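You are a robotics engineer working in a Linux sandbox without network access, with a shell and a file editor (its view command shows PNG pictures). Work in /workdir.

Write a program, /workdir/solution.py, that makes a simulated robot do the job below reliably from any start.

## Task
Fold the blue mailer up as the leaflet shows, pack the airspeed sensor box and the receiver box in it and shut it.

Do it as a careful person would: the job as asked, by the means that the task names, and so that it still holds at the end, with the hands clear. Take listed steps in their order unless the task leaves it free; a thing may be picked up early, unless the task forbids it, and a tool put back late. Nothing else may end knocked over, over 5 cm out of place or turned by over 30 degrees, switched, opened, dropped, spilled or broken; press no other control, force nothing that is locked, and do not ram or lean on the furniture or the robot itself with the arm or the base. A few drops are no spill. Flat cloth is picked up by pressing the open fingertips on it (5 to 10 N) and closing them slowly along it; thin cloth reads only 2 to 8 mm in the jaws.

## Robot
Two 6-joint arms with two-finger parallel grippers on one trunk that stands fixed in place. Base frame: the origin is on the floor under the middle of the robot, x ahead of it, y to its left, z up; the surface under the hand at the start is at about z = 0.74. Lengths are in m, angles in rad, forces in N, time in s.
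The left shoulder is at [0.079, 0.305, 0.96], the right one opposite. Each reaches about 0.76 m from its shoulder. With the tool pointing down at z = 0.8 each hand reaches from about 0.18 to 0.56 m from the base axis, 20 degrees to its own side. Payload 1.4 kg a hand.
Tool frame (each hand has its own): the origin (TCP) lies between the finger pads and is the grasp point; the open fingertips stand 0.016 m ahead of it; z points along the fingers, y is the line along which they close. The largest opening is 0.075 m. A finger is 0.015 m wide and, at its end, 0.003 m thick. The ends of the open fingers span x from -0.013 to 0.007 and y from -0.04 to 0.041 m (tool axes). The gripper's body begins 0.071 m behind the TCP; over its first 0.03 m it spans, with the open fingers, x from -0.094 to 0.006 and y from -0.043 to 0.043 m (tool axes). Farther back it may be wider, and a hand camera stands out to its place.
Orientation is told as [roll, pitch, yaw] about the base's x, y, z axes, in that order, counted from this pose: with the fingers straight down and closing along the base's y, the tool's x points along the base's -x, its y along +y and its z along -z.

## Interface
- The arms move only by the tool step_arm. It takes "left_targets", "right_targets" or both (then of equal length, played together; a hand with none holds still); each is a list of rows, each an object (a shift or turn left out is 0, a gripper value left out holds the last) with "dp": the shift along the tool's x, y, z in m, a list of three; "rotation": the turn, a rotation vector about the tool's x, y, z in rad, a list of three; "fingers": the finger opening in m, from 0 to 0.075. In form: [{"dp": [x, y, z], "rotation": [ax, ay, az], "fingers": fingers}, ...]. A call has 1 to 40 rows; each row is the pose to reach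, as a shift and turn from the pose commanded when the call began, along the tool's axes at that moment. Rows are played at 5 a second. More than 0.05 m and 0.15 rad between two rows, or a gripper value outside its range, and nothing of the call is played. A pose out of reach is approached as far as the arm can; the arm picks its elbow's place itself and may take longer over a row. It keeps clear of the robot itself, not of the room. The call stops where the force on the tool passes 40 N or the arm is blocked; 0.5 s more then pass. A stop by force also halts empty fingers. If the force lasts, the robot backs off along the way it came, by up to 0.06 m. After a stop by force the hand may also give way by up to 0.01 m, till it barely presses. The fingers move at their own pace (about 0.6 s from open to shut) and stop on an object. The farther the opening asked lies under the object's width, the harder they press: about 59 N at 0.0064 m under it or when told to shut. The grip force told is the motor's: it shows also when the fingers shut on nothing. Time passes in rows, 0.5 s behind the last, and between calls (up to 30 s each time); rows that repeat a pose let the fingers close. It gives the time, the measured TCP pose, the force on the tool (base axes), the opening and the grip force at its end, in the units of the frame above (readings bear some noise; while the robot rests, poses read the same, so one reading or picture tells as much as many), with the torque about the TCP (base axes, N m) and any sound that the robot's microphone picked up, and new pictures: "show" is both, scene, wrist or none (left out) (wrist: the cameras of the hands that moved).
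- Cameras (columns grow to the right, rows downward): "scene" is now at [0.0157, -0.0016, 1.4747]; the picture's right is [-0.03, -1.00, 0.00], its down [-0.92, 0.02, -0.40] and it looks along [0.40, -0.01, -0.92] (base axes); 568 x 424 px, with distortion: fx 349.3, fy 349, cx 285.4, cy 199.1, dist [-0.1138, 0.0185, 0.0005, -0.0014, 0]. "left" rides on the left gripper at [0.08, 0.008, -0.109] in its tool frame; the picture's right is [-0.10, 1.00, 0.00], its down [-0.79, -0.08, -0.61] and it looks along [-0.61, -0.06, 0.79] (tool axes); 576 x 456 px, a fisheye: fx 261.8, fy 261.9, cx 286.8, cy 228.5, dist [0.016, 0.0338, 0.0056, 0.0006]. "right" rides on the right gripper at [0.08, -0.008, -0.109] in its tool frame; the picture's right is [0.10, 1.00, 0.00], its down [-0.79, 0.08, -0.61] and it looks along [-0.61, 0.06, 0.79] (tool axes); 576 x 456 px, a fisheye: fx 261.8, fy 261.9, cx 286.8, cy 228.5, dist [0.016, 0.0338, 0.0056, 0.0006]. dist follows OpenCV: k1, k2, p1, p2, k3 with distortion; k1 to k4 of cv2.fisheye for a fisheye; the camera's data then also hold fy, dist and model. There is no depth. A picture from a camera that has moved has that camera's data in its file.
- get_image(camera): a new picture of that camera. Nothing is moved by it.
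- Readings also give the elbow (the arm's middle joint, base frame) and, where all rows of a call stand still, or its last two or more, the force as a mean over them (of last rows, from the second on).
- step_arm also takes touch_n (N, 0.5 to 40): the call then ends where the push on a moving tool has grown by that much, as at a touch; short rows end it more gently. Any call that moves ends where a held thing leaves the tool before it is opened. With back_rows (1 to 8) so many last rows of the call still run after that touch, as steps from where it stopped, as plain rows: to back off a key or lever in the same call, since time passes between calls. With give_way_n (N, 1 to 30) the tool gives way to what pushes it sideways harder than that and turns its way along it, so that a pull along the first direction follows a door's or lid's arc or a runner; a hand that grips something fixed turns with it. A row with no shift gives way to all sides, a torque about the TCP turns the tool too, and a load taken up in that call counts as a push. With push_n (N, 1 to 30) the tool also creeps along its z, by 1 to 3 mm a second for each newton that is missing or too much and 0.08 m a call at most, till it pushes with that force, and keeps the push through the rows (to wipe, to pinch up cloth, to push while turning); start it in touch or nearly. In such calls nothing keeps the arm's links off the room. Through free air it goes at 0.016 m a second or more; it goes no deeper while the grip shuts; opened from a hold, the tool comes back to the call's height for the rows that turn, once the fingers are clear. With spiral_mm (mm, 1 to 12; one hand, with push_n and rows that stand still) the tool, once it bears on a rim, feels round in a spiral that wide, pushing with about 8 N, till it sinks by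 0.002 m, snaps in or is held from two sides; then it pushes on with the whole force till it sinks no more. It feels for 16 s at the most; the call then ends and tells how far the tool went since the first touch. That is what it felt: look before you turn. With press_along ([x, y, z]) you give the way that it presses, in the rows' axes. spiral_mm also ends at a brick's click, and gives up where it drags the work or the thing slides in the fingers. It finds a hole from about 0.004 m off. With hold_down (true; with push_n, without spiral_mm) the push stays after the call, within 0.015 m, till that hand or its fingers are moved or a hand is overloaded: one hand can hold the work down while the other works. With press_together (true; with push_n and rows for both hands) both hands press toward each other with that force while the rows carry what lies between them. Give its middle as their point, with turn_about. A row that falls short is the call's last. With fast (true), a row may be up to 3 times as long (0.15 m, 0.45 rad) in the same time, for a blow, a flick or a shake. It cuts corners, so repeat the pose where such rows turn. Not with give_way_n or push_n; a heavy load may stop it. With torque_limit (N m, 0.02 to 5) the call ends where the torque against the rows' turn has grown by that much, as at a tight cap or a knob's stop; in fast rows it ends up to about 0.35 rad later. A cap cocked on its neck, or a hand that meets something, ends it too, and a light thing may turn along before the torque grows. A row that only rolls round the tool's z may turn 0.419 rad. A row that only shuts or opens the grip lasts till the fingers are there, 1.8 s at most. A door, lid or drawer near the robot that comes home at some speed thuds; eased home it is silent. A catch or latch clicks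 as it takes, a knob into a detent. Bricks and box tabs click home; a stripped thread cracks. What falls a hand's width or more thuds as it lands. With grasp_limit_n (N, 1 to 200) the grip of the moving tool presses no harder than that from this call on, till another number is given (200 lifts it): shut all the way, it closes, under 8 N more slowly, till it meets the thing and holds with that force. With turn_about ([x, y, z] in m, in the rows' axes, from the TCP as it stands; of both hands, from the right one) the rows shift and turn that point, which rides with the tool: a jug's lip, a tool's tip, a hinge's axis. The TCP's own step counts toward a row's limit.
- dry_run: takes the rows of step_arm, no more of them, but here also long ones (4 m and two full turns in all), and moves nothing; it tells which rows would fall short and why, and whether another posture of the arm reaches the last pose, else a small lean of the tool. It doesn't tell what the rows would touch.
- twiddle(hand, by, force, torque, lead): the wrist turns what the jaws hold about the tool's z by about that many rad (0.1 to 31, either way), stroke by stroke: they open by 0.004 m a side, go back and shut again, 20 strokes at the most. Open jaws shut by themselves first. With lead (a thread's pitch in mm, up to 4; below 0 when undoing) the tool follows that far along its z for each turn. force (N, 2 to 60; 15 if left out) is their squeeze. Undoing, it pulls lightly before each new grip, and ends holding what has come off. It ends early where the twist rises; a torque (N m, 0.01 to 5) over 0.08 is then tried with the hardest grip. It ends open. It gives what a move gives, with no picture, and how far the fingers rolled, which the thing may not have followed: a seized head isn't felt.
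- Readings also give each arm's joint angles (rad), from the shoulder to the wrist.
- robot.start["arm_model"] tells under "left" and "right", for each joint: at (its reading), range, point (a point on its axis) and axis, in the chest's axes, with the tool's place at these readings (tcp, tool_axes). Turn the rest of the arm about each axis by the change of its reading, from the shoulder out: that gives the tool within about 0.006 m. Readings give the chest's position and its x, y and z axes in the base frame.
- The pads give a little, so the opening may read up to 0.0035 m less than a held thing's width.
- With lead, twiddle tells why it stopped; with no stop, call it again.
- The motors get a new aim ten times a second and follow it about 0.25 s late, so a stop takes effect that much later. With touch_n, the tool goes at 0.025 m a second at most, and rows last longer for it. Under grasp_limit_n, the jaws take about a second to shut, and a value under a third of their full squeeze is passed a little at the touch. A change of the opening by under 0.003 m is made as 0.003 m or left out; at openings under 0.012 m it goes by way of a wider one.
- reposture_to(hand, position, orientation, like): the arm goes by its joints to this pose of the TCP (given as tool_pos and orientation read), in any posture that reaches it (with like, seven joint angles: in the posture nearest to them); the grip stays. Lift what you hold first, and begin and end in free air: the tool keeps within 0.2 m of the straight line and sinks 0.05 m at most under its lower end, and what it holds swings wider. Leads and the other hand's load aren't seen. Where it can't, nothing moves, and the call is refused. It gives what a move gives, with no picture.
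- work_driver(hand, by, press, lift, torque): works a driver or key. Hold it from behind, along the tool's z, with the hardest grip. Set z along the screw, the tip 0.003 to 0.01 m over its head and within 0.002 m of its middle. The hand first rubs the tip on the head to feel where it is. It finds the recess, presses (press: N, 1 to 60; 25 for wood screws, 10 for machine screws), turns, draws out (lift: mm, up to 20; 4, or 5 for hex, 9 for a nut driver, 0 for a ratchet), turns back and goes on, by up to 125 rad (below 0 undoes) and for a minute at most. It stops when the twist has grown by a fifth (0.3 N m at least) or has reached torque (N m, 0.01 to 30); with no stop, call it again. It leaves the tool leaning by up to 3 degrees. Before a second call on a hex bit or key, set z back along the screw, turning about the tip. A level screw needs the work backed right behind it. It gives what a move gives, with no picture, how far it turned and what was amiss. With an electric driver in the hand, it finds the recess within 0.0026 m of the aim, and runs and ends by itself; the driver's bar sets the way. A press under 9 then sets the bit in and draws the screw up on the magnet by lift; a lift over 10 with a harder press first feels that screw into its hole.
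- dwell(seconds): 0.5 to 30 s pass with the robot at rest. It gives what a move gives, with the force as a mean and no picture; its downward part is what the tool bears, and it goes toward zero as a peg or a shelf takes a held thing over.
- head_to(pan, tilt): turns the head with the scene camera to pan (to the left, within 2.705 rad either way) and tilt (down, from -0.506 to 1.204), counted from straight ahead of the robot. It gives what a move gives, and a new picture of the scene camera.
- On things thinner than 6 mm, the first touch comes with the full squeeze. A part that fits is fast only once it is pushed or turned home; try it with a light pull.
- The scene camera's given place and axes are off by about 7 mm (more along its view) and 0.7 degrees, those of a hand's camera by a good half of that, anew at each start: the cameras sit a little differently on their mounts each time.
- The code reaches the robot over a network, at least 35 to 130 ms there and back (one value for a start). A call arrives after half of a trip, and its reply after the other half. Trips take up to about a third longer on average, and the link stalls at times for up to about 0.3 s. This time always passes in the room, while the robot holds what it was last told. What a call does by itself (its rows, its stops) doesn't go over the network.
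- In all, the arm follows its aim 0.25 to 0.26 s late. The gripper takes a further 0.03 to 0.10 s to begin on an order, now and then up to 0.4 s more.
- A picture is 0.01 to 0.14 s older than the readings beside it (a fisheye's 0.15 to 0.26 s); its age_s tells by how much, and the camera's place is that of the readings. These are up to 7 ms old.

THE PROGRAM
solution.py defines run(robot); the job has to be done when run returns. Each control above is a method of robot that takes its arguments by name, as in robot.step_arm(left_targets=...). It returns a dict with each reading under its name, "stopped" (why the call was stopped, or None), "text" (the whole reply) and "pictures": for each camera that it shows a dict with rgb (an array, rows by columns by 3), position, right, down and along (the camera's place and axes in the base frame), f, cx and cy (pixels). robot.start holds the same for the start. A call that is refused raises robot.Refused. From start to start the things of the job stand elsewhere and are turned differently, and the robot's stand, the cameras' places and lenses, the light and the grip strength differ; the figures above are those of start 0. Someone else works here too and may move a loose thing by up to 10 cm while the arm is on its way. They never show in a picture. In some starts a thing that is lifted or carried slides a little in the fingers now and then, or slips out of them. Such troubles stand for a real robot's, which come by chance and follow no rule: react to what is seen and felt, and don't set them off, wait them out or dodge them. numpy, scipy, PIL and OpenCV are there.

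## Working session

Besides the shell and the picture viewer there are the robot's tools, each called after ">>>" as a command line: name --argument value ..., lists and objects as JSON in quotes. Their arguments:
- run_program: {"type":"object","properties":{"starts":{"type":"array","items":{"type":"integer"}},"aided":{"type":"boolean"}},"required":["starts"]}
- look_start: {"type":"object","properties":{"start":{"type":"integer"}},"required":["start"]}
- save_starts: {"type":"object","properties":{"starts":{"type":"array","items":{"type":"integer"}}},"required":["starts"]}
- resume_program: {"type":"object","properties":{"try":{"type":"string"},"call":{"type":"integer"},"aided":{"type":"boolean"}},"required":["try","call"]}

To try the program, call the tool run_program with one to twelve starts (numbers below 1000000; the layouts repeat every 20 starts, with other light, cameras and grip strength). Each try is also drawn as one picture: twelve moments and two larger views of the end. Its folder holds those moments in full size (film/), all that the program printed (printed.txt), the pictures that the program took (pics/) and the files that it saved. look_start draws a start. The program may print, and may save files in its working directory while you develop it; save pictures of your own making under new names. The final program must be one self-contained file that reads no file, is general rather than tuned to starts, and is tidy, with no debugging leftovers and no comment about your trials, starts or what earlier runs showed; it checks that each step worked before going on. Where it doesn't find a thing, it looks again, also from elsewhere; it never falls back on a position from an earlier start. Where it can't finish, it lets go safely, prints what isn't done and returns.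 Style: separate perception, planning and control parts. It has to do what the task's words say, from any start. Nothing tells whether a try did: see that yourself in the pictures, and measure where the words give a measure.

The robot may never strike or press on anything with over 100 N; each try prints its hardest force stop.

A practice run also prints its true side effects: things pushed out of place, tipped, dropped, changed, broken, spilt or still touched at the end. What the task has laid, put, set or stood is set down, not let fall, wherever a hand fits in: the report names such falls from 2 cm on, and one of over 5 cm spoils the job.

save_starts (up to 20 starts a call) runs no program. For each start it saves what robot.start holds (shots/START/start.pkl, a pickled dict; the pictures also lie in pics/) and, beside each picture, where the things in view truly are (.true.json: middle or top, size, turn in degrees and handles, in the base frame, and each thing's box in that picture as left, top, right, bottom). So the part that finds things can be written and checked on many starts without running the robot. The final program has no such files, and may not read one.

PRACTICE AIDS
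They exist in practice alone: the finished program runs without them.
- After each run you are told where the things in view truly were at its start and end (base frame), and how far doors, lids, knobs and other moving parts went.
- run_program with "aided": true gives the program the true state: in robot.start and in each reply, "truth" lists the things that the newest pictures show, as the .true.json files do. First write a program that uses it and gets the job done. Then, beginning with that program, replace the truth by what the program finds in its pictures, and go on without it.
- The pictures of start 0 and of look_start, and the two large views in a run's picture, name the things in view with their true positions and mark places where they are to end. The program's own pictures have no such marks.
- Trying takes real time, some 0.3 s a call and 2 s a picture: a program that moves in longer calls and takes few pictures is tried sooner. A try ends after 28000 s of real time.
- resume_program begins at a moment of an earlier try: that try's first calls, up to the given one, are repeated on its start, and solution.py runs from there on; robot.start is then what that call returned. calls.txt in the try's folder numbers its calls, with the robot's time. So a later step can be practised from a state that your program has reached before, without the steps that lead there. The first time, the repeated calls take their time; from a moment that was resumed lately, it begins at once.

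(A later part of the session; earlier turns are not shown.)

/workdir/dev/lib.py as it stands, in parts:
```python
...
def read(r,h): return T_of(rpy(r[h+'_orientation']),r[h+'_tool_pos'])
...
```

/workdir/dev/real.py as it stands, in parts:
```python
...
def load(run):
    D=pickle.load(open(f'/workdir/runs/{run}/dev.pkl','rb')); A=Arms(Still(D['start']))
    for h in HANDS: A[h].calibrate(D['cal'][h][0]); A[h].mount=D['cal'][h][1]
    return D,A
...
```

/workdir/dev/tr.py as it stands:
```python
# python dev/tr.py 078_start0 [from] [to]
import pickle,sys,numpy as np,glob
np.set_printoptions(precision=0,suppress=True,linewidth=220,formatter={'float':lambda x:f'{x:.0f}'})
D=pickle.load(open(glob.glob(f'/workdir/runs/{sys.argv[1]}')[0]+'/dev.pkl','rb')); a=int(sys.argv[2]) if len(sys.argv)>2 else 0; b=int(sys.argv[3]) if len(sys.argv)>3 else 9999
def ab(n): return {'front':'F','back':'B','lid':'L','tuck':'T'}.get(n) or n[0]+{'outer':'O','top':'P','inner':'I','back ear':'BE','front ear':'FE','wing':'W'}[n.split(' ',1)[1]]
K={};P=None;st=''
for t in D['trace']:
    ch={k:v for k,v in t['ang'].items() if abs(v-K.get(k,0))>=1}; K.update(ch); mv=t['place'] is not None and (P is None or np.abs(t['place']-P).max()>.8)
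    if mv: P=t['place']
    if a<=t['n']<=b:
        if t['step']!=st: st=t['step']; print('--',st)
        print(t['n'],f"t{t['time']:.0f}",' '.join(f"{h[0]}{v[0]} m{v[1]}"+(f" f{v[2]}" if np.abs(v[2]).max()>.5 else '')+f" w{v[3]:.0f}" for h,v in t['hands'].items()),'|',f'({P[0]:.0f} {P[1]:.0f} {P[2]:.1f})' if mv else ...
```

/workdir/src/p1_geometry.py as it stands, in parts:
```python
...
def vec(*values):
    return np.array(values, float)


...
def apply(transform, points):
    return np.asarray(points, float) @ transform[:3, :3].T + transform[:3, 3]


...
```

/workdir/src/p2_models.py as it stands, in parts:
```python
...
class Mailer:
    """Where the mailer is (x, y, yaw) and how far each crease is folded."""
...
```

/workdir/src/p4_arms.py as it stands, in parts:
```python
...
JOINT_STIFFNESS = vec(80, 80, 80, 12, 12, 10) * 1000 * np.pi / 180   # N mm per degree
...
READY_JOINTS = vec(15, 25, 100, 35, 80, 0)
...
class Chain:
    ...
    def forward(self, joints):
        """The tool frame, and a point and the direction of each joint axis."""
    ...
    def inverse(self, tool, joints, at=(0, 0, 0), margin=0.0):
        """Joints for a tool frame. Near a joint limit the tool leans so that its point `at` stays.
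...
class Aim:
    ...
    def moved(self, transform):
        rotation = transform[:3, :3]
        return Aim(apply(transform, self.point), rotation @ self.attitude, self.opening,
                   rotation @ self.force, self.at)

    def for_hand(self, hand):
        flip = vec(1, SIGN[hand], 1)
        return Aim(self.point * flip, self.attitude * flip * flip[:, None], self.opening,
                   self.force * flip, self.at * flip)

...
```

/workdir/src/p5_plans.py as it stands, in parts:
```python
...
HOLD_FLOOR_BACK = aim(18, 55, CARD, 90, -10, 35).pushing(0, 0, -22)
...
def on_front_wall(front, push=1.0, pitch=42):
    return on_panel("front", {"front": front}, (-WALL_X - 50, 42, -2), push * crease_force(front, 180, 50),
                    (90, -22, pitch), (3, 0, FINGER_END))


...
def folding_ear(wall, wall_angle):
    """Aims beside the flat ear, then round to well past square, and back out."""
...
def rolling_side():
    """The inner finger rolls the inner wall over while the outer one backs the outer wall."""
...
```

>>> run_program --starts '[0,2,7,12]' --aided true

```text
start 0: the program ran to its end; ended at 363 s after 147 calls; force stops 0; side effects: spares is still touched; picture: runs/080_start0/film.png
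truly, at the start (base frame, m): blue mailer middle [0.315, -0.169, 0.741], turned -75.0 degrees; airspeed sensor box middle [0.493, 0.107, 0.749], turned -1.0 degrees; blue mailer inside top [0.319, -0.168, 0.743], turned -75.0 degrees; receiver box middle [0.515, -0.366, 0.749], turned -86.0 degrees; spruce stringer middle [0.367, 0.372, 0.758], turned 0.0 degrees; carbon tube middle [0.367, 0.412, 0.759], turned 0.0 degrees; leading edge strip middle [0.367, 0.325, 0.765], turned 0.0 degrees; strip holder middle [0.367, 0.33, 0.75], turned -90.0 degrees; trailing edge strip middle [0.367, 0.262, 0.76], turned 0.0 degrees; battery pack middle [0.357, -0.515, 0.75], turned -86.0 degrees; clamp bar middle [0.337, -0.665, 0.746], turned -90.0 degrees; blue mailer right front ear middle [0.262, -0.303, 0.741], turned to -0.0 degrees (shut 90.0, open 0.0); blue mailer right inner wall middle [0.367, -0.356, 0.741], turned to 0.0 degrees (shut 90.0, open 0.0); blue mailer right wall top middle [0.358, -0.323, 0.741], turned to 0.0 degrees (shut 90.0, open 0.0); autopilot middle [0.462, -0.515, 0.748], turned -180.0 degrees; blue mailer right outer wall middle [0.348, -0.29, 0.741], turned to -0.0 degrees (shut 90.0, open 0.0)
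truly, at the end (base frame, m): blue mailer middle [0.413, -0.07, 0.741], turned -92.0 degrees; blue mailer inside top [0.417, -0.07, 0.743], turned -92.0 degrees; receiver box middle [0.515, -0.366, 0.749], turned -86.0 degrees; blue mailer left outer wall middle [0.417, 0.055, 0.742], turned to 0.0 degrees (shut 90.0, open 0.0); blue mailer back wall middle [0.475, -0.072, 0.773], turned to 81.1 degrees (shut 90.0, open 0.0); blue mailer front wall middle [0.35, -0.069, 0.772], turned to 77.0 degrees (shut 90.0, open 0.0); blue mailer left back ear middle [0.478, 0.043, 0.771], turned to -1.0 degrees (shut 90.0, open 0.0); blue mailer right front ear middle [0.372, -0.156, 0.776], turned to 97.3 degrees (shut 90.0, open 0.0); blue mailer left front ear middle [0.353, 0.046, 0.771], turned to -0.8 degrees (shut 90.0, open 0.0); blue mailer right wall top middle [0.409, -0.23, 0.742], turned to -0.1 degrees (shut 90.0, open 0.0); blue mailer right inner wall middle [0.408, -0.264, 0.742], turned to 0.1 degrees (shut 90.0, open 0.0); blue mailer right outer wall middle [0.41, -0.195, 0.742], turned to 0.0 degrees (shut 90.0, open 0.0); blue mailer left wall top middle [0.418, 0.09, 0.742], turned to -0.0 degrees (shut 90.0, open 0.0); blue mailer lid middle [0.489, -0.072, 0.858], turned to -1.2 degrees (shut 90.0, open 0.0); blue mailer left lid wing middle [0.491, 0.033, 0.858], turned to 2.2 degrees (shut 90.0, open 0.0); blue mailer right back ear middle [0.447, -0.162, 0.775], turned to 88.2 degrees (shut 90.0, open 0.0)
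truly, parts that move: blue mailer right front ear turns from 90 (shut) to 0 (open) degrees: -0 at the start, -10.6 to 162.1 on the way, 97.3 at the end; blue mailer right inner wall turns from 90 (shut) to 0 (open) degrees: 0 at the start, 0 to 2.7 on the way, 0.1 at the end; blue mailer right wall top turns from 90 (shut) to 0 (open) degrees: 0 at the start, -0.1 to 1.6 on the way, -0.1 at the end; blue mailer right outer wall turns from 90 (shut) to 0 (open) degrees: -0 at the start, -5.8 to 2.3 on the way, 0 at the end; blue mailer back wall turns from 90 (shut) to 0 (open) degrees: -0 at the start, -0 to 81.2 on the way, 81.1 at the end; blue mailer front wall turns from 90 (shut) to 0 (open) degrees: 0 at the start, 0 to 140 on the way, 77 at the end; blue mailer right back ear turns from 90 (shut) to 0 (open) degrees: 0 at the start, -6.9 to 147.6 on the way, 88.2 at the end; blue mailer left outer wall turns from 90 (shut) to 0 (open) degrees: -0 at the start, -0 to 1.6 on the way, 0 at the end
0 survey @0 t0
   [ 316.1 -168.4   15.2] [268. -68.   5.] [array([496.5, 106. ,  -3. ]), array([ 516., -366.,   96.])]
1 arrange @33 t42
2 pry_wing @53 t80
  look 63 [268.5 -70.8   5.1] lW=10  PLACE-ERR[-1.3  4.4 -0.1]
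3 raise_back_wall @64 t100
4 tilt_floor @77 t124
  look 80 [421.7 -67.5  -3.2] lW=14 F=2 L=11 B=58 
  look 90 [414.1 -71.9  -2.8] L=8 B=51 
5 fold_back_wall @90 t147
  look 110 [410.6 -68.7  -1.9] lW=2 B=81 
6 fold_front_wall @110 t208
  look 132 [411.9 -69.7  -1.6] B=81 F=83 
7 fold_ears right @132 t271
  !! 147 ["right hand out of reach, approached as far as the arm can: row 9 (row 9: the arm would meet the robot's body; "]
FAILED 147 Trouble('a row fell short')

start 2: the program ran to its end; ended at 669 s after 261 calls; force stops 0; side effects: spares lid is still touched; picture: runs/080_start2/film.png
truly, at the start (base frame, m): blue mailer middle [0.246, 0.1, 0.741], turned -67.0 degrees; airspeed sensor box middle [0.509, 0.387, 0.749], turned 153.0 degrees; blue mailer inside top [0.249, 0.102, 0.743], turned -67.0 degrees; receiver box middle [0.483, -0.153, 0.749], turned 66.0 degrees; clamp bar middle [0.287, -0.465, 0.746], turned -90.0 degrees; satellite antenna middle [0.502, -0.315, 0.773], turned -90.0 degrees; autopilot middle [0.412, -0.315, 0.748], turned -180.0 degrees; battery pack middle [0.307, -0.315, 0.75], turned -86.0 degrees; antenna holder middle [0.502, -0.315, 0.75], turned -90.0 degrees; blue mailer left back ear middle [0.28, 0.24, 0.741], turned to 0.0 degrees (shut 90.0, open 0.0); blue mailer left lid wing middle [0.365, 0.265, 0.741], turned to 0.0 degrees (shut 90.0, open 0.0); peg strip middle [0.287, -0.615, 0.749], turned -90.0 degrees; blue mailer back wall middle [0.327, 0.134, 0.741], turned to -0.0 degrees (shut 90.0, open 0.0); blue mailer lid middle [0.406, 0.168, 0.741], turned to -0.0 degrees (shut 90.0, open 0.0); blue mailer left outer wall middle [0.197, 0.215, 0.741], turned to -0.0 degrees (shut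 90.0, open 0.0); blue mailer left wall top middle [0.183, 0.247, 0.741], turned to 0.0 degrees (shut 90.0, open 0.0)
truly, at the end (base frame, m): blue mailer middle [0.418, -0.101, 0.758], turned -77.0 degrees; airspeed sensor box middle [0.39, 0.078, 0.766], turned -163.0 degrees; blue mailer inside top [0.422, -0.1, 0.758], turned -77.0 degrees; receiver box middle [0.549, -0.149, 0.749], turned 5.0 degrees; blue mailer right lid wing middle [0.566, -0.176, 0.834], turned to 0.3 degrees (shut 90.0, open 0.0); blue mailer right back ear middle [0.49, -0.178, 0.781], turned to 88.3 degrees (shut 90.0, open 0.0); blue mailer lid middle [0.543, -0.073, 0.833], turned to 0.2 degrees (shut 90.0, open 0.0); blue mailer back wall middle [0.491, -0.085, 0.766], turned to 67.7 degrees (shut 90.0, open 0.0); blue mailer right front ear middle [0.413, -0.195, 0.801], turned to 88.4 degrees (shut 90.0, open 0.0); blue mailer right outer wall middle [0.445, -0.223, 0.759], turned to 1.1 degrees (shut 90.0, open 0.0); blue mailer tuck flap middle [0.595, -0.061, 0.897], turned to -1.3 degrees (shut 90.0, open 0.0); blue mailer right wall top middle [0.453, -0.257, 0.76], turned to 2.5 degrees (shut 90.0, open 0.0); blue mailer right inner wall middle [0.463, -0.288, 0.769], turned to 14.4 degrees (shut 90.0, open 0.0); blue mailer front wall middle [0.37, -0.111, 0.805], turned to 81.1 degrees (shut 90.0, open 0.0); satellite antenna middle [0.501, -0.318, 0.773], turned -111.0 degrees; blue mailer left back ear middle [0.451, 0.002, 0.78], turned to 81.5 degrees (shut 90.0, open 0.0)
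truly, parts that move: blue mailer left back ear turns from 90 (shut) to 0 (open) degrees: 0 at the start, -4.2 to 150.2 on the way, 81.5 at the end; blue mailer left lid wing turns from 90 (shut) to 0 (open) degrees: 0 at the start, -5.8 to 41.8 on the way, 13.7 at the end; blue mailer back wall turns from 90 (shut) to 0 (open) degrees: -0 at the start, -0 to 80.8 on the way, 67.7 at the end; blue mailer lid turns from 90 (shut) to 0 (open) degrees: -0 at the start, -2.7 to 13.2 on the way, 0.2 at the end; blue mailer left outer wall turns from 90 (shut) to 0 (open) degrees: -0 at the start, -0 to 93.8 on the way, 16.8 at the end; blue mailer left wall top turns from 90 (shut) to 0 (open) degrees: 0 at the start, -0.1 to 67.1 on the way, 27.4 at the end; blue mailer right inner wall turns from 90 (shut) to 0 (open) degrees: 0 at the start, 0 to 14.4 on the way, 14.4 at the end; blue mailer right wall top turns from 90 (shut) to 0 (open) degrees: 0 at the start, -0.1 to 2.5 on the way, 2.5 at the end
0 survey @0 t0
   [245.4  99.6  23.2] [268.  36.   5.] [array([512. , 392. , 155.5]), array([ 484. , -151. ,   65.5])]
1 arrange @33 t39
2 pry_wing @48 t70
  look 58 [267.   38.8   6.9] lW=11 
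3 raise_back_wall @59 t90
4 tilt_floor @72 t113
  look 75 [427.2  35.3  -0.2] lW=12 F=2 L=11 B=58  PLACE-ERR[-2.6  4.9 -0.7]
  look 85 [422.6  38.1   1.2] L=8 B=53 
5 fold_back_wall @85 t136
  look 105 [414.4  39.4   2.9] lW=3 B=80 
6 fold_front_wall @105 t196
  look 127 [418.7  38.5   4.4] B=78 F=83 
7 fold_ears right @127 t258
  look 129 [421.2  38.1   4.8]   PLACE-ERR[-4.5 -2.8 -0.3]
  look 146 [417.3  38.    4.5] B=80 F=83 rFE=96 rBE=89  ERR rFE=-7
8 pry_side right @146 t356
  look 152 [421.6  38.1   4.5] rI=14 rP=1  PLACE-ERR[-5.6 -0.2  0.4]
9 roll_side right @152 t366
  look 173 [420.8  39.1   4.5] rFE=88 rI=14 rP=1 rO=0 rBE=89 B=80 F=82  ERR rI=107 rP=73 rO=97
10 fold_ears left @173 t407
  look 192 [421.7  38.1   4.8] B=80 F=83 lFE=94 lBE=90  PLACE-ERR[-4.6  0.8 -0.5]
11 pry_side left @192 t505
  look 194 [421.8  38.1   4.7]   PLACE-ERR[-4.4  0.4 -0.6]
  look 198 [417.8  38.9   4. ] lI=14 lP=-0 
12 roll_side left @198 t516
  look 219 [421.5  37.    4. ] lI=69 lP=27 lFE=90 lO=41 lBE=90 B=80 F=81  ERR lI=29 lP=40 lO=56
13 fold_wing left @219 t557
  look 233 [402.3  27.6  16.9] lW=16  ERR lW=81
14 fold_wing right @233 t600
  look 247 [401.2  31.4  17.9] rW=0  ERR rW=128
15 pack white @247 t642
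  look 259 [ 417.3 -101.8   13.4]   PLACE-ERR[-6.3  4.8 -0.2] ERR lI=-9 lBE=8
16 pack yellow @259 t665
FAILED 261 Trouble('the receiver box is not to be seen')

start 7: the program ran to its end; ended at 333 s after 136 calls; force stops 0; side effects: spares is still touched; picture: runs/080_start7/film.png
truly, at the start (base frame, m): blue mailer middle [0.422, 0.048, 0.741], turned -83.0 degrees; airspeed sensor box middle [0.621, 0.273, 0.749], turned 85.0 degrees; blue mailer inside top [0.426, 0.048, 0.743], turned -83.0 degrees; receiver box middle [0.667, -0.115, 0.749], turned 167.0 degrees; blue mailer right front ear middle [0.349, -0.077, 0.741], turned to -0.0 degrees (shut 90.0, open 0.0); blue mailer right wall top middle [0.441, -0.111, 0.741], turned to 0.0 degrees (shut 90.0, open 0.0); blue mailer right outer wall middle [0.436, -0.076, 0.741], turned to -0.0 degrees (shut 90.0, open 0.0); blue mailer right inner wall middle [0.445, -0.145, 0.741], turned to 0.0 degrees (shut 90.0, open 0.0); blue mailer front wall middle [0.335, 0.037, 0.741], turned to 0.0 degrees (shut 90.0, open 0.0); leading edge strip middle [0.467, 0.475, 0.765], turned 0.0 degrees; spruce stringer middle [0.467, 0.522, 0.758], turned 0.0 degrees; trailing edge strip middle [0.467, 0.412, 0.76], turned 0.0 degrees; strip holder middle [0.467, 0.48, 0.75], turned -90.0 degrees; carbon tube middle [0.467, 0.562, 0.759], turned 0.0 degrees; blue mailer right back ear middle [0.521, -0.056, 0.741], turned to 0.0 degrees (shut 90.0, open 0.0); blue mailer back wall middle [0.509, 0.058, 0.741], turned to -0.0 degrees (shut 90.0, open 0.0)
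truly, at the end (base frame, m): blue mailer middle [0.417, 0.0, 0.741], turned -87.0 degrees; airspeed sensor box middle [0.621, 0.273, 0.749], turned 85.0 degrees; blue mailer inside top [0.421, 0.0, 0.743], turned -87.0 degrees; receiver box middle [0.667, -0.115, 0.749], turned 167.0 degrees; blue mailer right inner wall middle [0.425, -0.194, 0.742], turned to 0.1 degrees (shut 90.0, open 0.0); blue mailer right wall top middle [0.424, -0.16, 0.742], turned to -0.1 degrees (shut 90.0, open 0.0); blue mailer left outer wall middle [0.411, 0.125, 0.741], turned to 0.0 degrees (shut 90.0, open 0.0); blue mailer right outer wall middle [0.422, -0.125, 0.742], turned to 0.0 degrees (shut 90.0, open 0.0); blue mailer back wall middle [0.482, 0.003, 0.772], turned to 72.8 degrees (shut 90.0, open 0.0); blue mailer front wall middle [0.352, -0.003, 0.772], turned to 74.8 degrees (shut 90.0, open 0.0); blue mailer left back ear middle [0.477, 0.117, 0.77], turned to -1.1 degrees (shut 90.0, open 0.0); blue mailer left front ear middle [0.347, 0.112, 0.771], turned to -0.8 degrees (shut 90.0, open 0.0); blue mailer right back ear middle [0.482, -0.112, 0.772], turned to 12.9 degrees (shut 90.0, open 0.0); blue mailer right front ear middle [0.38, -0.089, 0.777], turned to 96.1 degrees (shut 90.0, open 0.0); blue mailer left wall top middle [0.409, 0.159, 0.742], turned to 0.1 degrees (shut 90.0, open 0.0); blue mailer right lid wing middle [0.512, -0.102, 0.855], turned to 0.1 degrees (shut 90.0, open 0.0)
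truly, parts that move: blue mailer right front ear turns from 90 (shut) to 0 (open) degrees: -0 at the start, -5.8 to 160.2 on the way, 96.1 at the end; blue mailer right wall top turns from 90 (shut) to 0 (open) degrees: 0 at the start, -0.2 to 2.2 on the way, -0.1 at the end; blue mailer right outer wall turns from 90 (shut) to 0 (open) degrees: -0 at the start, -7.8 to 1.2 on the way, 0 at the end; blue mailer right inner wall turns from 90 (shut) to 0 (open) degrees: 0 at the start, 0 to 3.6 on the way, 0.1 at the end; blue mailer front wall turns from 90 (shut) to 0 (open) degrees: 0 at the start, 0 to 137.7 on the way, 74.8 at the end; blue mailer right back ear turns from 90 (shut) to 0 (open) degrees: 0 at the start, -5 to 12.9 on the way, 12.9 at the end; blue mailer back wall turns from 90 (shut) to 0 (open) degrees: -0 at the start, -0 to 80.1 on the way, 72.8 at the end; blue mailer left front ear turns from 90 (shut) to 0 (open) degrees: -0 at the start, -5.8 to 0.1 on the way, -0.8 at the end
0 survey @0 t0
   [421.5  47.2   6.8] [290.   0.   5.] [array([623. , 272. ,  80.8]), array([ 668.5, -114. ,  167. ])]
1 arrange @33 t40
2 pry_wing @44 t60
  look 54 [284.4  -2.9   5.7] lW=11 
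3 raise_back_wall @55 t79
4 tilt_floor @68 t103
  look 71 [420.8   0.7  -1.9] lW=13 F=2 L=12 B=57 
  look 81 [417.   -0.5  -0.9] L=8 B=52 
5 fold_back_wall @81 t125
  look 101 [411.5   1.3   0.5] lW=1 B=80 
6 fold_front_wall @101 t186
  look 123 [415.5  -0.8   2.6] B=78 F=82 
7 fold_ears right @123 t248
  look 125 [416.7  -0.7   2.7]   PLACE-ERR[-4.4 -3.9 -0.1]
FAILED 136 Trouble("a place is out of the right arm's reach")

start 12: the program ran to its end; ended at 289 s after 146 calls; force stops 0; side effects: none; picture: runs/080_start12/film.png
truly, at the start (base frame, m): blue mailer middle [0.314, -0.046, 0.741], turned -128.0 degrees; airspeed sensor box middle [0.536, 0.044, 0.749], turned 97.0 degrees; blue mailer inside top [0.317, -0.048, 0.743], turned -128.0 degrees; receiver box middle [0.479, -0.325, 0.749], turned -4.0 degrees; leading edge strip middle [0.367, 0.375, 0.765], turned 0.0 degrees; spruce stringer middle [0.367, 0.422, 0.758], turned 0.0 degrees; carbon tube middle [0.367, 0.462, 0.759], turned 0.0 degrees; strip holder middle [0.367, 0.38, 0.75], turned -90.0 degrees; trailing edge strip middle [0.367, 0.312, 0.76], turned 0.0 degrees; blue mailer right back ear middle [0.313, -0.19, 0.741], turned to 0.0 degrees (shut 90.0, open 0.0); blue mailer right lid wing middle [0.389, -0.236, 0.741], turned to 0.0 degrees (shut 90.0, open 0.0); blue mailer right wall top middle [0.217, -0.172, 0.741], turned to 0.0 degrees (shut 90.0, open 0.0); blue mailer right outer wall middle [0.238, -0.145, 0.741], turned to -0.0 degrees (shut 90.0, open 0.0); blue mailer right inner wall middle [0.196, -0.199, 0.741], turned to 0.0 degrees (shut 90.0, open 0.0); blue mailer back wall middle [0.384, -0.099, 0.741], turned to -0.0 degrees (shut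 90.0, open 0.0); blue mailer lid middle [0.452, -0.152, 0.741], turned to -0.0 degrees (shut 90.0, open 0.0)
truly, at the end (base frame, m): blue mailer middle [0.433, -0.023, 0.741], turned -76.0 degrees; airspeed sensor box middle [0.581, 0.132, 0.749], turned 90.0 degrees; blue mailer inside top [0.437, -0.022, 0.743], turned -76.0 degrees; receiver box middle [0.503, -0.326, 0.749], turned 0.0 degrees; blue mailer right front ear middle [0.388, -0.153, 0.764], turned to 0.0 degrees (shut 90.0, open 0.0); blue mailer left front ear middle [0.332, 0.07, 0.765], turned to 0.4 degrees (shut 90.0, open 0.0); blue mailer left inner wall middle [0.386, 0.165, 0.742], turned to -0.0 degrees (shut 90.0, open 0.0); blue mailer left wall top middle [0.395, 0.132, 0.742], turned to -0.0 degrees (shut 90.0, open 0.0); blue mailer left lid wing middle [0.488, 0.099, 0.857], turned to -0.3 degrees (shut 90.0, open 0.0); blue mailer left outer wall middle [0.403, 0.098, 0.742], turned to 0.0 degrees (shut 90.0, open 0.0); blue mailer left back ear middle [0.468, 0.104, 0.771], turned to -1.1 degrees (shut 90.0, open 0.0); blue mailer right wall top middle [0.472, -0.178, 0.742], turned to -0.1 degrees (shut 90.0, open 0.0); blue mailer right outer wall middle [0.464, -0.144, 0.742], turned to 0.0 degrees (shut 90.0, open 0.0); blue mailer front wall middle [0.359, -0.042, 0.765], turned to 49.4 degrees (shut 90.0, open 0.0); blue mailer right inner wall middle [0.481, -0.211, 0.742], turned to 0.2 degrees (shut 90.0, open 0.0); trailing edge strip middle [0.367, 0.312, 0.76], turned 0.0 degrees
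truly, parts that move: blue mailer right back ear turns from 90 (shut) to 0 (open) degrees: 0 at the start, -3.9 to 0.1 on the way, -1.1 at the end; blue mailer right lid wing turns from 90 (shut) to 0 (open) degrees: 0 at the start, 0 to 0.1 on the way, 0.1 at the end; blue mailer right wall top turns from 90 (shut) to 0 (open) degrees: 0 at the start, -0.2 to 2.2 on the way, -0.1 at the end; blue mailer right outer wall turns from 90 (shut) to 0 (open) degrees: -0 at the start, -8 to 1.8 on the way, 0 at the end; blue mailer right inner wall turns from 90 (shut) to 0 (open) degrees: 0 at the start, 0 to 3.7 on the way, 0.2 at the end; blue mailer back wall turns from 90 (shut) to 0 (open) degrees: -0 at the start, -0 to 79.6 on the way, 76.9 at the end; blue mailer lid turns from 90 (shut) to 0 (open) degrees: -0 at the start, -2.6 to 10.7 on the way, 0.9 at the end; blue mailer left front ear turns from 90 (shut) to 0 (open) degrees: -0 at the start, -0 to 0.5 on the way, 0.4 at the end
0 survey @0 t0
   [315.9 -45.5 -37.3] [268. -20.   5.] [array([538.,  44., 103.]), array([ 484., -326.,  176.])]
1 arrange @33 t38
2 pry_wing @67 t103
  look 77 [271.5 -13.7   1.3] lW=10 
3 raise_back_wall @78 t122
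4 tilt_floor @91 t145
  look 94 [424.4 -19.4  -0.7] lW=12 F=2 L=11 B=58 
  look 104 [418.7 -22.8   0.2] L=8 B=52 
5 fold_back_wall @104 t167
  look 124 [411.5 -20.2   2.3] lW=-0 B=79 
6 fold_front_wall @124 t227
  look 146 [431.2 -23.5  14.2] F=49 B=76  ERR F=32
7 fold_ears right @146 t289
FAILED 146 Trouble('the walls are not up')
```

```bash
cd /workdir && python dev/tr.py 080_start2 62 220; echo; python dev/tr.py 080_start12 126 140; echo; python dev/tr.py 080_start7 106 140
```

```text
-- raise_back_wall
62 t93 r[273 -12 28] m[-3 -0 -0] w0 |   
63 t96 r[273 -12 5] m[-3 -2 -0] f[0 0 -14] w0 |   
64 t98 l[436 207 50] m[-2 1 -0] w24 |   
66 t100 l[438 201 1] m[-1 1 2] w24 |   
67 t102 l[441 176 1] m[4 5 2] w24 |   lW=13
68 t104 l[443 161 18] m[-1 6 -4] w24 | (270 36 7.0)  lW=25 B=2
69 t106 l[443 159 19] m[0 0 1] w2 |   lW=42 B=0
70 t110 l[332 143 61] m[0 2 -2] f[-1 -0 0] w2 | (267 38 8.9)  lW=14 B=66 L=6
71 t111 l[332 143 61] m[1 2 -3] w2 |   
72 t113 r[273 -12 85] m[0 2 -1] w0 | (264 37 8.6) tilt1 B=62 L=8 F=1
-- tilt_floor
73 t117 l[517 129 57] m[-0 0 3] f[1 -0 0] w2 | (427 36 -0.1) tilt2 lW=12 L=11 B=58
74 t119 r[326 -9 63] m[2 2 0] w0 |  tilt2 
76 t120 r[343 -9 63] m[1 0 -1] w0 |  tilt2 
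78 t121 r[341 -7 28] m[0 -0 -1] w0 |  tilt2 
79 t124 r[341 -7 5] m[-2 -2 -1] f[0 0 -14] w0 |  tilt2 
80 t127 l[383 138 174] m[4 -1 -5] w2 | (387 39 2.0) tilt70 lW=5 F=70 rO=1 L=-3 B=34
81 t129 l[471 136 127] m[0 0 0] w2 | (416 40 1.9) tilt34 lW=10 F=34 L=5 B=44
82 t131 r[341 -7 75] m[1 -0 -0] w0 |  tilt34 
83 t133 l[515 136 55] m[-2 0 2] w2 | (425 40 1.6) tilt2 lW=13 F=33 L=8 B=53
84 t136 r[353 -127 140] m[-1 0 -1] w74 |  tilt2 
-- fold_back_wall
86 t139 r[426 -147 103] m[-0 0 -0] w0 |  tilt2 
88 t140 r[426 -147 28] m[2 -1 1] w0 |  tilt2 
89 t143 r[426 -147 5] m[-1 -2 -5] f[0 0 -14] w0 |   rO=-1 B=55 F=36
90 t144 l[498 139 60] m[-4 0 -1] f[-1 -0 0] w2 | (415 39 4.0)  lW=12 L=6 B=62 F=34
91 t145 l[487 139 63] m[-6 0 -2] f[-2 -0 -2] w2 | (413 39 4.5)  lW=10 L=8 B=72 F=33
92 t146 l[475 139 64] m[-4 1 -2] f[-1 -0 -5] w2 |  tilt1 rI=1 lW=5 rO=-2 L=12
93 t147 l[461 138 62] m[-5 1 -0] f[-1 -0 -5] w2 |  tilt2 rI=3 lW=-0 rP=2 rO=-6 lO=2
94 t148 l[449 138 58] m[-7 1 0] f[0 0 -5] w2 |  tilt2 rI=4 lW=-5 rO=-8 L=11
95 t149 l[438 138 52] m[-13 -2 -2] f[0 0 -5] w2 |  tilt2 lBE=-2 L=6
96 t150 l[431 138 46] m[-12 -1 -6] f[0 0 -6] w2 | (416 39 3.6) tilt2 rI=2 rO=-6 rBE=-2 L=4
97 t151 l[433 138 48] m[-13 -2 -8] f[0 0 -6] w2 |  tilt2 rBE=-3 lBE=-4
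99 t185 l[478 139 64] m[-7 -2 2] w2 | (417 40 3.3)  rI=0 rP=-0 rO=0 rBE=-1 lBE=-1 B=83
100 t186 l[478 139 64] m[-1 -1 -0] w50 |   lW=3 L=1 B=80
101 t191 l[438 238 130] m[1 1 -0] w50 |   
102 t193 r[426 -147 110] m[0 -1 -0] w0 |   
103 t196 l[348 201 140] m[-0 0 -1] w74 r[355 -129 140] m[-1 0 -0] w75 |   F=34
-- fold_front_wall
106 t199 l[430 95 103] m[0 -1 -2] w0 |   F=33
108 t200 l[436 93 28] m[-2 -0 -2] w0 |   
109 t204 l[436 93 5] m[-7 3 -2] f[0 0 -22] w0 |   
110 t208 r[299 -8 16] m[-1 -2 -3] w0 |   
111 t208 r[311 -8 16] m[1 0 2] f[1 0 1] w0 | (418 39 3.3)  lO=0
112 t209 r[322 -7 32] m[2 0 -0] f[2 0 1] w0 |   F=49
113 t210 r[339 -7 47] m[-2 -2 -4] f[2 0 1] w0 |   F=62
114 t211 r[357 -6 53] m[-7 -1 -4] f[2 0 0] w0 | (420 39 4.2)  F=74 B=79
115 t212 r[374 -6 55] m[-9 -2 -5] f[2 0 -0] w0 |   F=88
116 t212 r[390 -5 53] m[-10 -1 -7] f[2 0 -1] w0 | (421 38 4.7)  F=107
117 t213 r[403 -5 49] m[-12 -0 -8] f[2 0 -2] w0 |   F=124
118 t214 r[411 -5 44] m[-8 1 -4] f[2 0 -2] w0 |   F=135 rFE=-1 lFE=-1
119 t215 r[412 -6 39] m[-9 2 -2] f[4 0 -5] w0 |   F=137 rFE=-5 lFE=-5
121 t247 r[346 -8 47] m[-2 1 -1] w0 |   F=82 rFE=-1 lFE=-1
122 t249 r[346 -8 107] m[-1 0 -0] w0 |   
123 t252 r[358 -131 140] m[0 -1 -0] w75 |   
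124 t255 l[436 93 110] m[0 -1 1] w0 |   
125 t258 l[343 199 140] m[-0 -0 -0] w75 |   B=78
-- fold_ears right
128 t261 l[420 81 103] m[1 -0 1] w0 |   
130 t262 l[423 80 28] m[-2 1 1] w0 |   
131 t266 l[423 80 5] m[-7 3 -1] f[0 0 -22] w0 |   
132 t268 r[506 -130 40] m[2 1 -3] w0 |   
133 t270 r[508 -88 30] m[3 -2 -1] w0 |   
134 t273 r[459 -14 20] m[9 3 9] f[2 2 -0] w0 |   rBE=148 B=69 L=-1
136 t305 r[435 -131 40] m[0 -0 -1] w0 |   rBE=89
137 t307 r[359 -101 31] m[-1 1 -1] w0 |   
138 t309 r[393 -20 20] m[-11 3 0] f[-3 2 -0] w0 |   rFE=159 F=76
140 t342 r[435 -131 40] m[0 0 -1] w0 |   rFE=96
141 t346 r[506 -112 33] m[-1 1 -2] w0 |   B=80
142 t351 r[363 -124 33] m[2 -1 -0] w0 |   F=83
143 t353 r[438 -161 90] m[-1 0 -0] w0 |   
144 t356 r[365 -132 140] m[-0 0 -0] w75 |   
-- pry_side right
147 t359 r[430 -197 30] m[0 0 0] w50 |   
149 t362 r[430 -186 0] m[-1 7 -2] f[-1 10 -4] w50 |   
150 t366 r[431 -202 78] m[1 0 -1] w50 |   rI=14 rP=1
-- roll_side right
153 t370 r[441 -207 8] m[4 5 21] w0 | (422 38 4.6)  
154 t372 r[437 -151 51] m[-1 2 2] f[-0 1 1] w0 |   
155 t374 r[420 -57 88] m[-2 2 -1] f[-0 1 -0] w40 |   
156 t375 r[419 -40 79] m[-10 -0 -17] f[-0 2 -4] w40 |   
157 t376 r[418 -33 65] m[-6 -8 -15] f[0 -1 -4] w35 |   rFE=91 F=84
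158 t378 r[418 -31 52] m[-4 -12 -12] f[0 -2 -2] w32 |   rFE=84
159 t379 r[418 -35 40] m[-5 -15 -10] f[0 -2 -1] w24 |   rFE=77 F=83
160 t381 r[419 -43 16] m[-11 -8 -11] f[0 0 -4] w32 |   
161 t383 r[419 -46 22] m[-4 -3 -9] f[0 0 2] w2 |   rFE=91
162 t386 r[420 -52 22] m[-5 1 -12] f[0 0 -6] w3 |   rFE=90
163 t389 r[420 -52 18] m[-5 1 -15] f[0 0 -12] w3 |   F=90
164 t391 r[420 -52 24] m[-2 -3 -2] w30 |   rFE=86 F=83
165 t392 r[420 -52 95] m[2 -2 -0] w30 |   
166 t394 r[418 -49 90] m[0 0 1] w0 |   
167 t396 r[418 -49 66] m[0 -6 -16] f[0 0 -10] w0 |   rFE=85 F=92
168 t398 r[418 -49 100] m[0 -1 -1] w0 |   F=83 rFE=88
169 t401 r[365 -132 140] m[-1 0 -1] w75 |   
170 t404 l[423 80 110] m[-0 -1 -0] w0 |   
171 t407 l[339 197 140] m[-1 -0 -1] w75 |   
-- fold_ears left
174 t410 r[429 -2 103] m[-1 2 -0] w0 |   
176 t412 r[431 -1 28] m[-2 2 -0] w0 |   
177 t415 r[431 -1 5] m[-8 -2 -5] f[0 0 -22] w0 |   
178 t418 l[478 220 40] m[-1 -1 -1] w0 |   
179 t419 l[487 179 30] m[-1 -2 -3] w0 |   
180 t422 l[451 98 20] m[11 -0 7] f[3 -2 -0] w0 |   lBE=150 B=70
182 t455 l[408 210 40] m[1 0 1] w0 |   lBE=90
183 t457 l[338 167 31] m[-2 -1 -0] w0 |   
184 t459 l[385 92 20] m[-9 -4 0] f[-2 -2 -0] w0 |   lFE=155 F=77
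186 t492 l[408 210 40] m[1 1 -0] w0 |   lFE=94
187 t496 l[481 203 33] m[-0 1 0] w0 |   B=80
188 t500 l[338 191 33] m[2 0 -1] w0 |   F=83
189 t502 l[406 240 90] m[-0 0 2] w0 |   
190 t505 l[339 199 140] m[0 -0 -0] w75 |   
-- pry_side left
193 t508 l[396 272 30] m[1 -0 0] w50 |   
195 t511 l[397 260 0] m[1 -5 2] f[1 -10 -4] w51 |   
196 t516 l[396 276 82] m[-1 0 -1] w50 |   lI=14
-- roll_side left
199 t519 l[400 284 8] m[-0 0 0] w0 |   
200 t521 l[404 228 51] m[-2 -2 -0] f[0 -1 1] w0 |   lI=25 lP=8 lO=15
201 t523 l[402 133 88] m[-1 1 1] f[0 -1 -0] w40 |   lI=23 lO=81
202 t524 l[403 116 79] m[-5 2 -2] f[0 -2 -4] w43 |   lP=14 lO=93 lFE=123 lI=26 lBE=108
203 t526 l[404 109 65] m[-3 0 1] f[-0 1 -4] w36 |   lP=67 lFE=129 lI=29 lBE=116
204 t528 l[404 107 52] m[3 -5 13] f[-0 2 -2] w32 |   lP=65 lI=37 lFE=122 lBE=108
205 t529 l[404 110 40] m[4 -7 25] f[-0 2 -1] w25 |   lP=60 lI=45 lFE=121
206 t531 l[403 119 16] m[9 -8 40] f[0 0 -4] w33 |   lP=52 lI=59 lFE=120 lBE=107
207 t533 l[403 122 22] m[13 2 33] f[0 0 2] w10 | (422 37 4.5)  lP=44 lI=125 lO=90 lFE=90 lBE=90 F=81
208 t536 l[402 128 22] m[15 -4 15] f[0 0 -6] w13 |   lI=122 lP=50
209 t539 l[402 128 18] m[-1 -4 -10] f[0 0 -12] w12 |   lP=56
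210 t541 l[402 128 24] m[1 -4 -1] w30 |   lI=117 lP=48 B=81
211 t542 l[402 128 95] m[0 -2 -0] w30 |   lI=69 lP=27 lFE=89 B=80 lO=52 lBE=88
212 t544 l[402 125 90] m[2 -1 1] w0 |   lI=74 lO=46
213 t546 l[402 125 66] m[1 -2 5] f[0 0 -10] w0 |   lI=90 lP=33 lBE=91 lO=39
214 t548 l[402 125 100] m[-0 -0 -0] w0 |   lI=69 lFE=90 lP=27 lBE=90 lO=41
215 t551 l[336 199 140] m[-1 -1 -0] w75 |   
216 t554 r[431 -1 110] m[0 1 -2] w0 |   
217 t557 r[360 -131 140] m[-3 -1 -2] w75 |   
-- fold_wing left
220 t560 r[414 1 103] m[1 -0 1] w0 |   

-- fold_front_wall
127 t232 l[430 35 28] m[-1 0 1] w0 |   
128 t235 l[430 35 5] m[-8 4 -7] f[0 0 -22] w0 |   
129 t239 r[293 -65 18] m[-3 -0 -1] w0 |   
130 t240 r[305 -65 18] m[3 2 4] f[1 0 1] w0 |   
131 t241 r[314 -66 31] m[5 4 5] f[2 0 1] w0 |   F=50
132 t242 r[329 -67 43] m[1 3 2] f[2 0 1] w0 | (415 -20 2.7)  F=62
133 t242 r[347 -68 48] m[-5 6 3] f[2 0 0] w0 |   F=74
134 t243 r[365 -70 48] m[-7 1 -2] f[2 0 -0] w0 | (419 -21 5.2)  F=81 B=78
135 t244 r[380 -67 50] m[-14 -2 -9] f[2 0 -1] w0 | (423 -21 7.7)  F=84
136 t245 r[397 -63 49] m[-19 -7 -14] f[2 0 -2] w0 | (430 -22 11.6)  B=77
137 t245 r[403 -61 44] m[-21 -8 -16] f[2 0 -2] w0 | (433 -22 12.8)  F=86
138 t246 r[406 -60 42] m[-21 -11 -20] f[4 0 -5] w0 | (434 -22 13.3)  
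140 t278 r[339 -65 47] m[-0 0 -1] w0 | (435 -22 14.3)  F=49

-- fold_front_wall
106 t198 r[291 -41 16] m[-1 -2 -0] w0 |   
107 t199 r[303 -41 16] m[1 2 3] f[1 0 1] w0 |   
108 t200 r[314 -43 32] m[2 2 3] f[2 0 1] w0 |   F=50
109 t200 r[330 -43 45] m[-1 1 -0] f[2 0 1] w0 | (414 1 1.6)  F=62
110 t201 r[347 -45 50] m[-6 1 -2] f[2 0 0] w0 | (416 0 2.5)  F=71
111 t202 r[365 -45 52] m[-8 1 -3] f[2 0 -0] w0 |   F=87
112 t203 r[380 -45 51] m[-11 1 -5] f[2 0 -1] w0 |   F=101
113 t204 r[395 -45 47] m[-12 2 -5] f[2 0 -2] w0 |   F=118
114 t205 r[404 -45 42] m[-9 1 -5] f[2 0 -2] w0 |   F=134
115 t206 r[405 -44 40] m[-8 -0 -4] f[4 0 -5] w0 |   F=137 rFE=-3 lFE=-3
117 t238 r[338 -43 47] m[-0 0 -1] w0 |   F=82 rFE=-1 lFE=-1
118 t239 r[338 -43 107] m[-0 1 0] w0 |   
119 t242 r[344 -166 140] m[-1 0 -1] w75 |   
120 t246 l[432 54 110] m[-2 -2 0] w0 | (417 -1 2.7)  
121 t248 l[344 164 140] m[-1 1 -0] w75 |   B=78
-- fold_ears right
124 t252 l[419 41 103] m[2 -1 1] w0 |   B=79
126 t253 l[420 41 28] m[-1 -0 -1] w0 |   
127 t256 l[420 41 5] m[-6 3 -4] f[0 0 -22] w0 |   
128 t259 r[495 -172 40] m[-0 1 5] w0 |   
129 t261 r[498 -130 30] m[0 1 2] w0 |   
130 t264 r[452 -54 20] m[14 1 11] f[2 2 -0] w0 |   rBE=11 B=73
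132 t296 r[425 -171 40] m[-0 -2 0] w0 |   rBE=13
133 t298 r[349 -137 31] m[-1 0 -0] w0 |   
134 t300 r[386 -57 20] m[-9 4 -0] f[-3 2 -0] w0 |   rFE=158 F=75
136 t333 r[425 -171 40] m[1 0 -2] w0 |   rFE=96
```

```bash
cd /workdir && cat > tmp/t23.py <<'E'
exec(open('/workdir/dev/real.py').read())
for r,a,b in (('080_start12',129,138),('080_start2',110,119)):
    D,A=load(r); C=A['right'].chain
    for t in D['trace']:
        if a<=t['n']<=b: print(t['n'],t['hands']['right'][4],t['hands']['right'][2].round(1),end=' | ')
    print()
    m=Mailer(vec(412,-20,2.3))
    for hand,g in (('right',on_front_wall(97)),('right',on_front_wall(82,pitch=36)),('left',HOLD_FLOOR_BACK),('right',folding_ear('back',80)[0][3]),('right',rolling_side()[1])):
        C=A[hand].chain; g=g.for_hand(hand).moved(m.pose); j,_,l=C.inverse(g.tool,READY_JOINTS,g.at,margin=6); T,p,ax=C.forward(j); J=np.radians(np.cross(ax,apply(T,g.at)-p)).T
        print(j.round(),round(l),(J@np.diag(1/JOINT_STIFFNESS)@J.T).round(1).tolist())
E
python tmp/t23.py
```

```text
129 [0.3, -0.2, -0.3] [0. 0. 0.] | 130 [-1.6, 0.4, 2.0] [1.4 0.1 0.7] | 131 [-0.9, 1.4, -3.4] [1.8 0.1 0.7] | 132 [-0.9, 1.8, -2.1] [2.3 0.1 0.5] | 133 [-3.0, 1.5, -0.7] [2.  0.1 0.3] | 134 [-3.3, 0.2, -1.0] [ 2.3  0.1 -0.3] | 135 [-5.5, -1.1, -0.2] [ 2.4  0.1 -1. ] | 136 [-4.2, 0.2, 1.0] [ 2.4  0.1 -1.8] | 137 [-4.1, -1.5, 0.2] [ 2.1  0.1 -2.4] | 138 [-4.3, 0.8, 1.2] [ 3.6  0.1 -4.6] | 
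[ 29.  21. 137. -10.  62. -63.] 0 [[0.1, 0.0, 0.1], [0.0, 0.1, 0.0], [0.1, 0.0, 0.1]]
[ 33.  19. 137.  -7.  70. -61.] 0 [[0.1, 0.0, 0.1], [0.0, 0.1, 0.1], [0.1, 0.1, 0.1]]
[ 30.  37. 116.  -3.  63. -53.] 0 [[0.1, -0.0, 0.1], [-0.0, 0.1, -0.0], [0.1, -0.0, 0.1]]
[ 0. 66. 70. 53. 28. -7.] 0 [[0.1, -0.0, 0.0], [-0.0, 0.1, 0.0], [0.0, 0.0, 0.1]]
[ 12.  31. 129. -14.  57.  31.] 0 [[0.1, -0.0, 0.0], [-0.0, 0.1, 0.0], [0.0, 0.0, 0.1]]
110 [-1.5, -2.2, 0.8] [0. 0. 0.] | 111 [-4.3, -2.4, 1.7] [1.4 0.1 0.7] | 112 [0.2, 1.8, -2.9] [1.8 0.1 0.7] | 113 [-3.1, -1.6, -2.5] [2.3 0.1 0.5] | 114 [-2.8, 0.7, 1.2] [2.  0.1 0.3] | 115 [-2.2, -0.1, 2.6] [ 2.3  0.1 -0.3] | 116 [-5.6, -0.3, 0.0] [ 2.4  0.1 -1. ] | 117 [-5.6, -0.9, 1.6] [ 2.4  0.1 -1.8] | 118 [-5.1, -0.6, 4.0] [ 2.1  0.1 -2.4] | 119 [-6.1, 0.0, 5.5] [ 3.6  0.2 -4.6] | 
[ 32.  16. 144. -20.  64. -59.] 0 [[0.1, 0.0, 0.1], [0.0, 0.1, 0.1], [0.1, 0.1, 0.1]]
[ 37.  14. 144. -16.  72. -57.] 0 [[0.1, 0.0, 0.1], [0.0, 0.1, 0.1], [0.1, 0.1, 0.1]]
[ 30.  39. 113.   0.  65. -59.] 0 [[0.1, -0.0, 0.1], [-0.0, 0.1, -0.0], [0.1, -0.0, 0.1]]
[ 0. 59. 83. 40. 28. -6.] 0 [[0.1, -0.0, 0.0], [-0.0, 0.0, 0.0], [0.0, 0.0, 0.1]]
[ 13.  26. 137. -25.  58.  34.] 0 [[0.1, -0.0, 0.0], [-0.0, 0.0, 0.0], [0.0, 0.0, 0.1]]
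```

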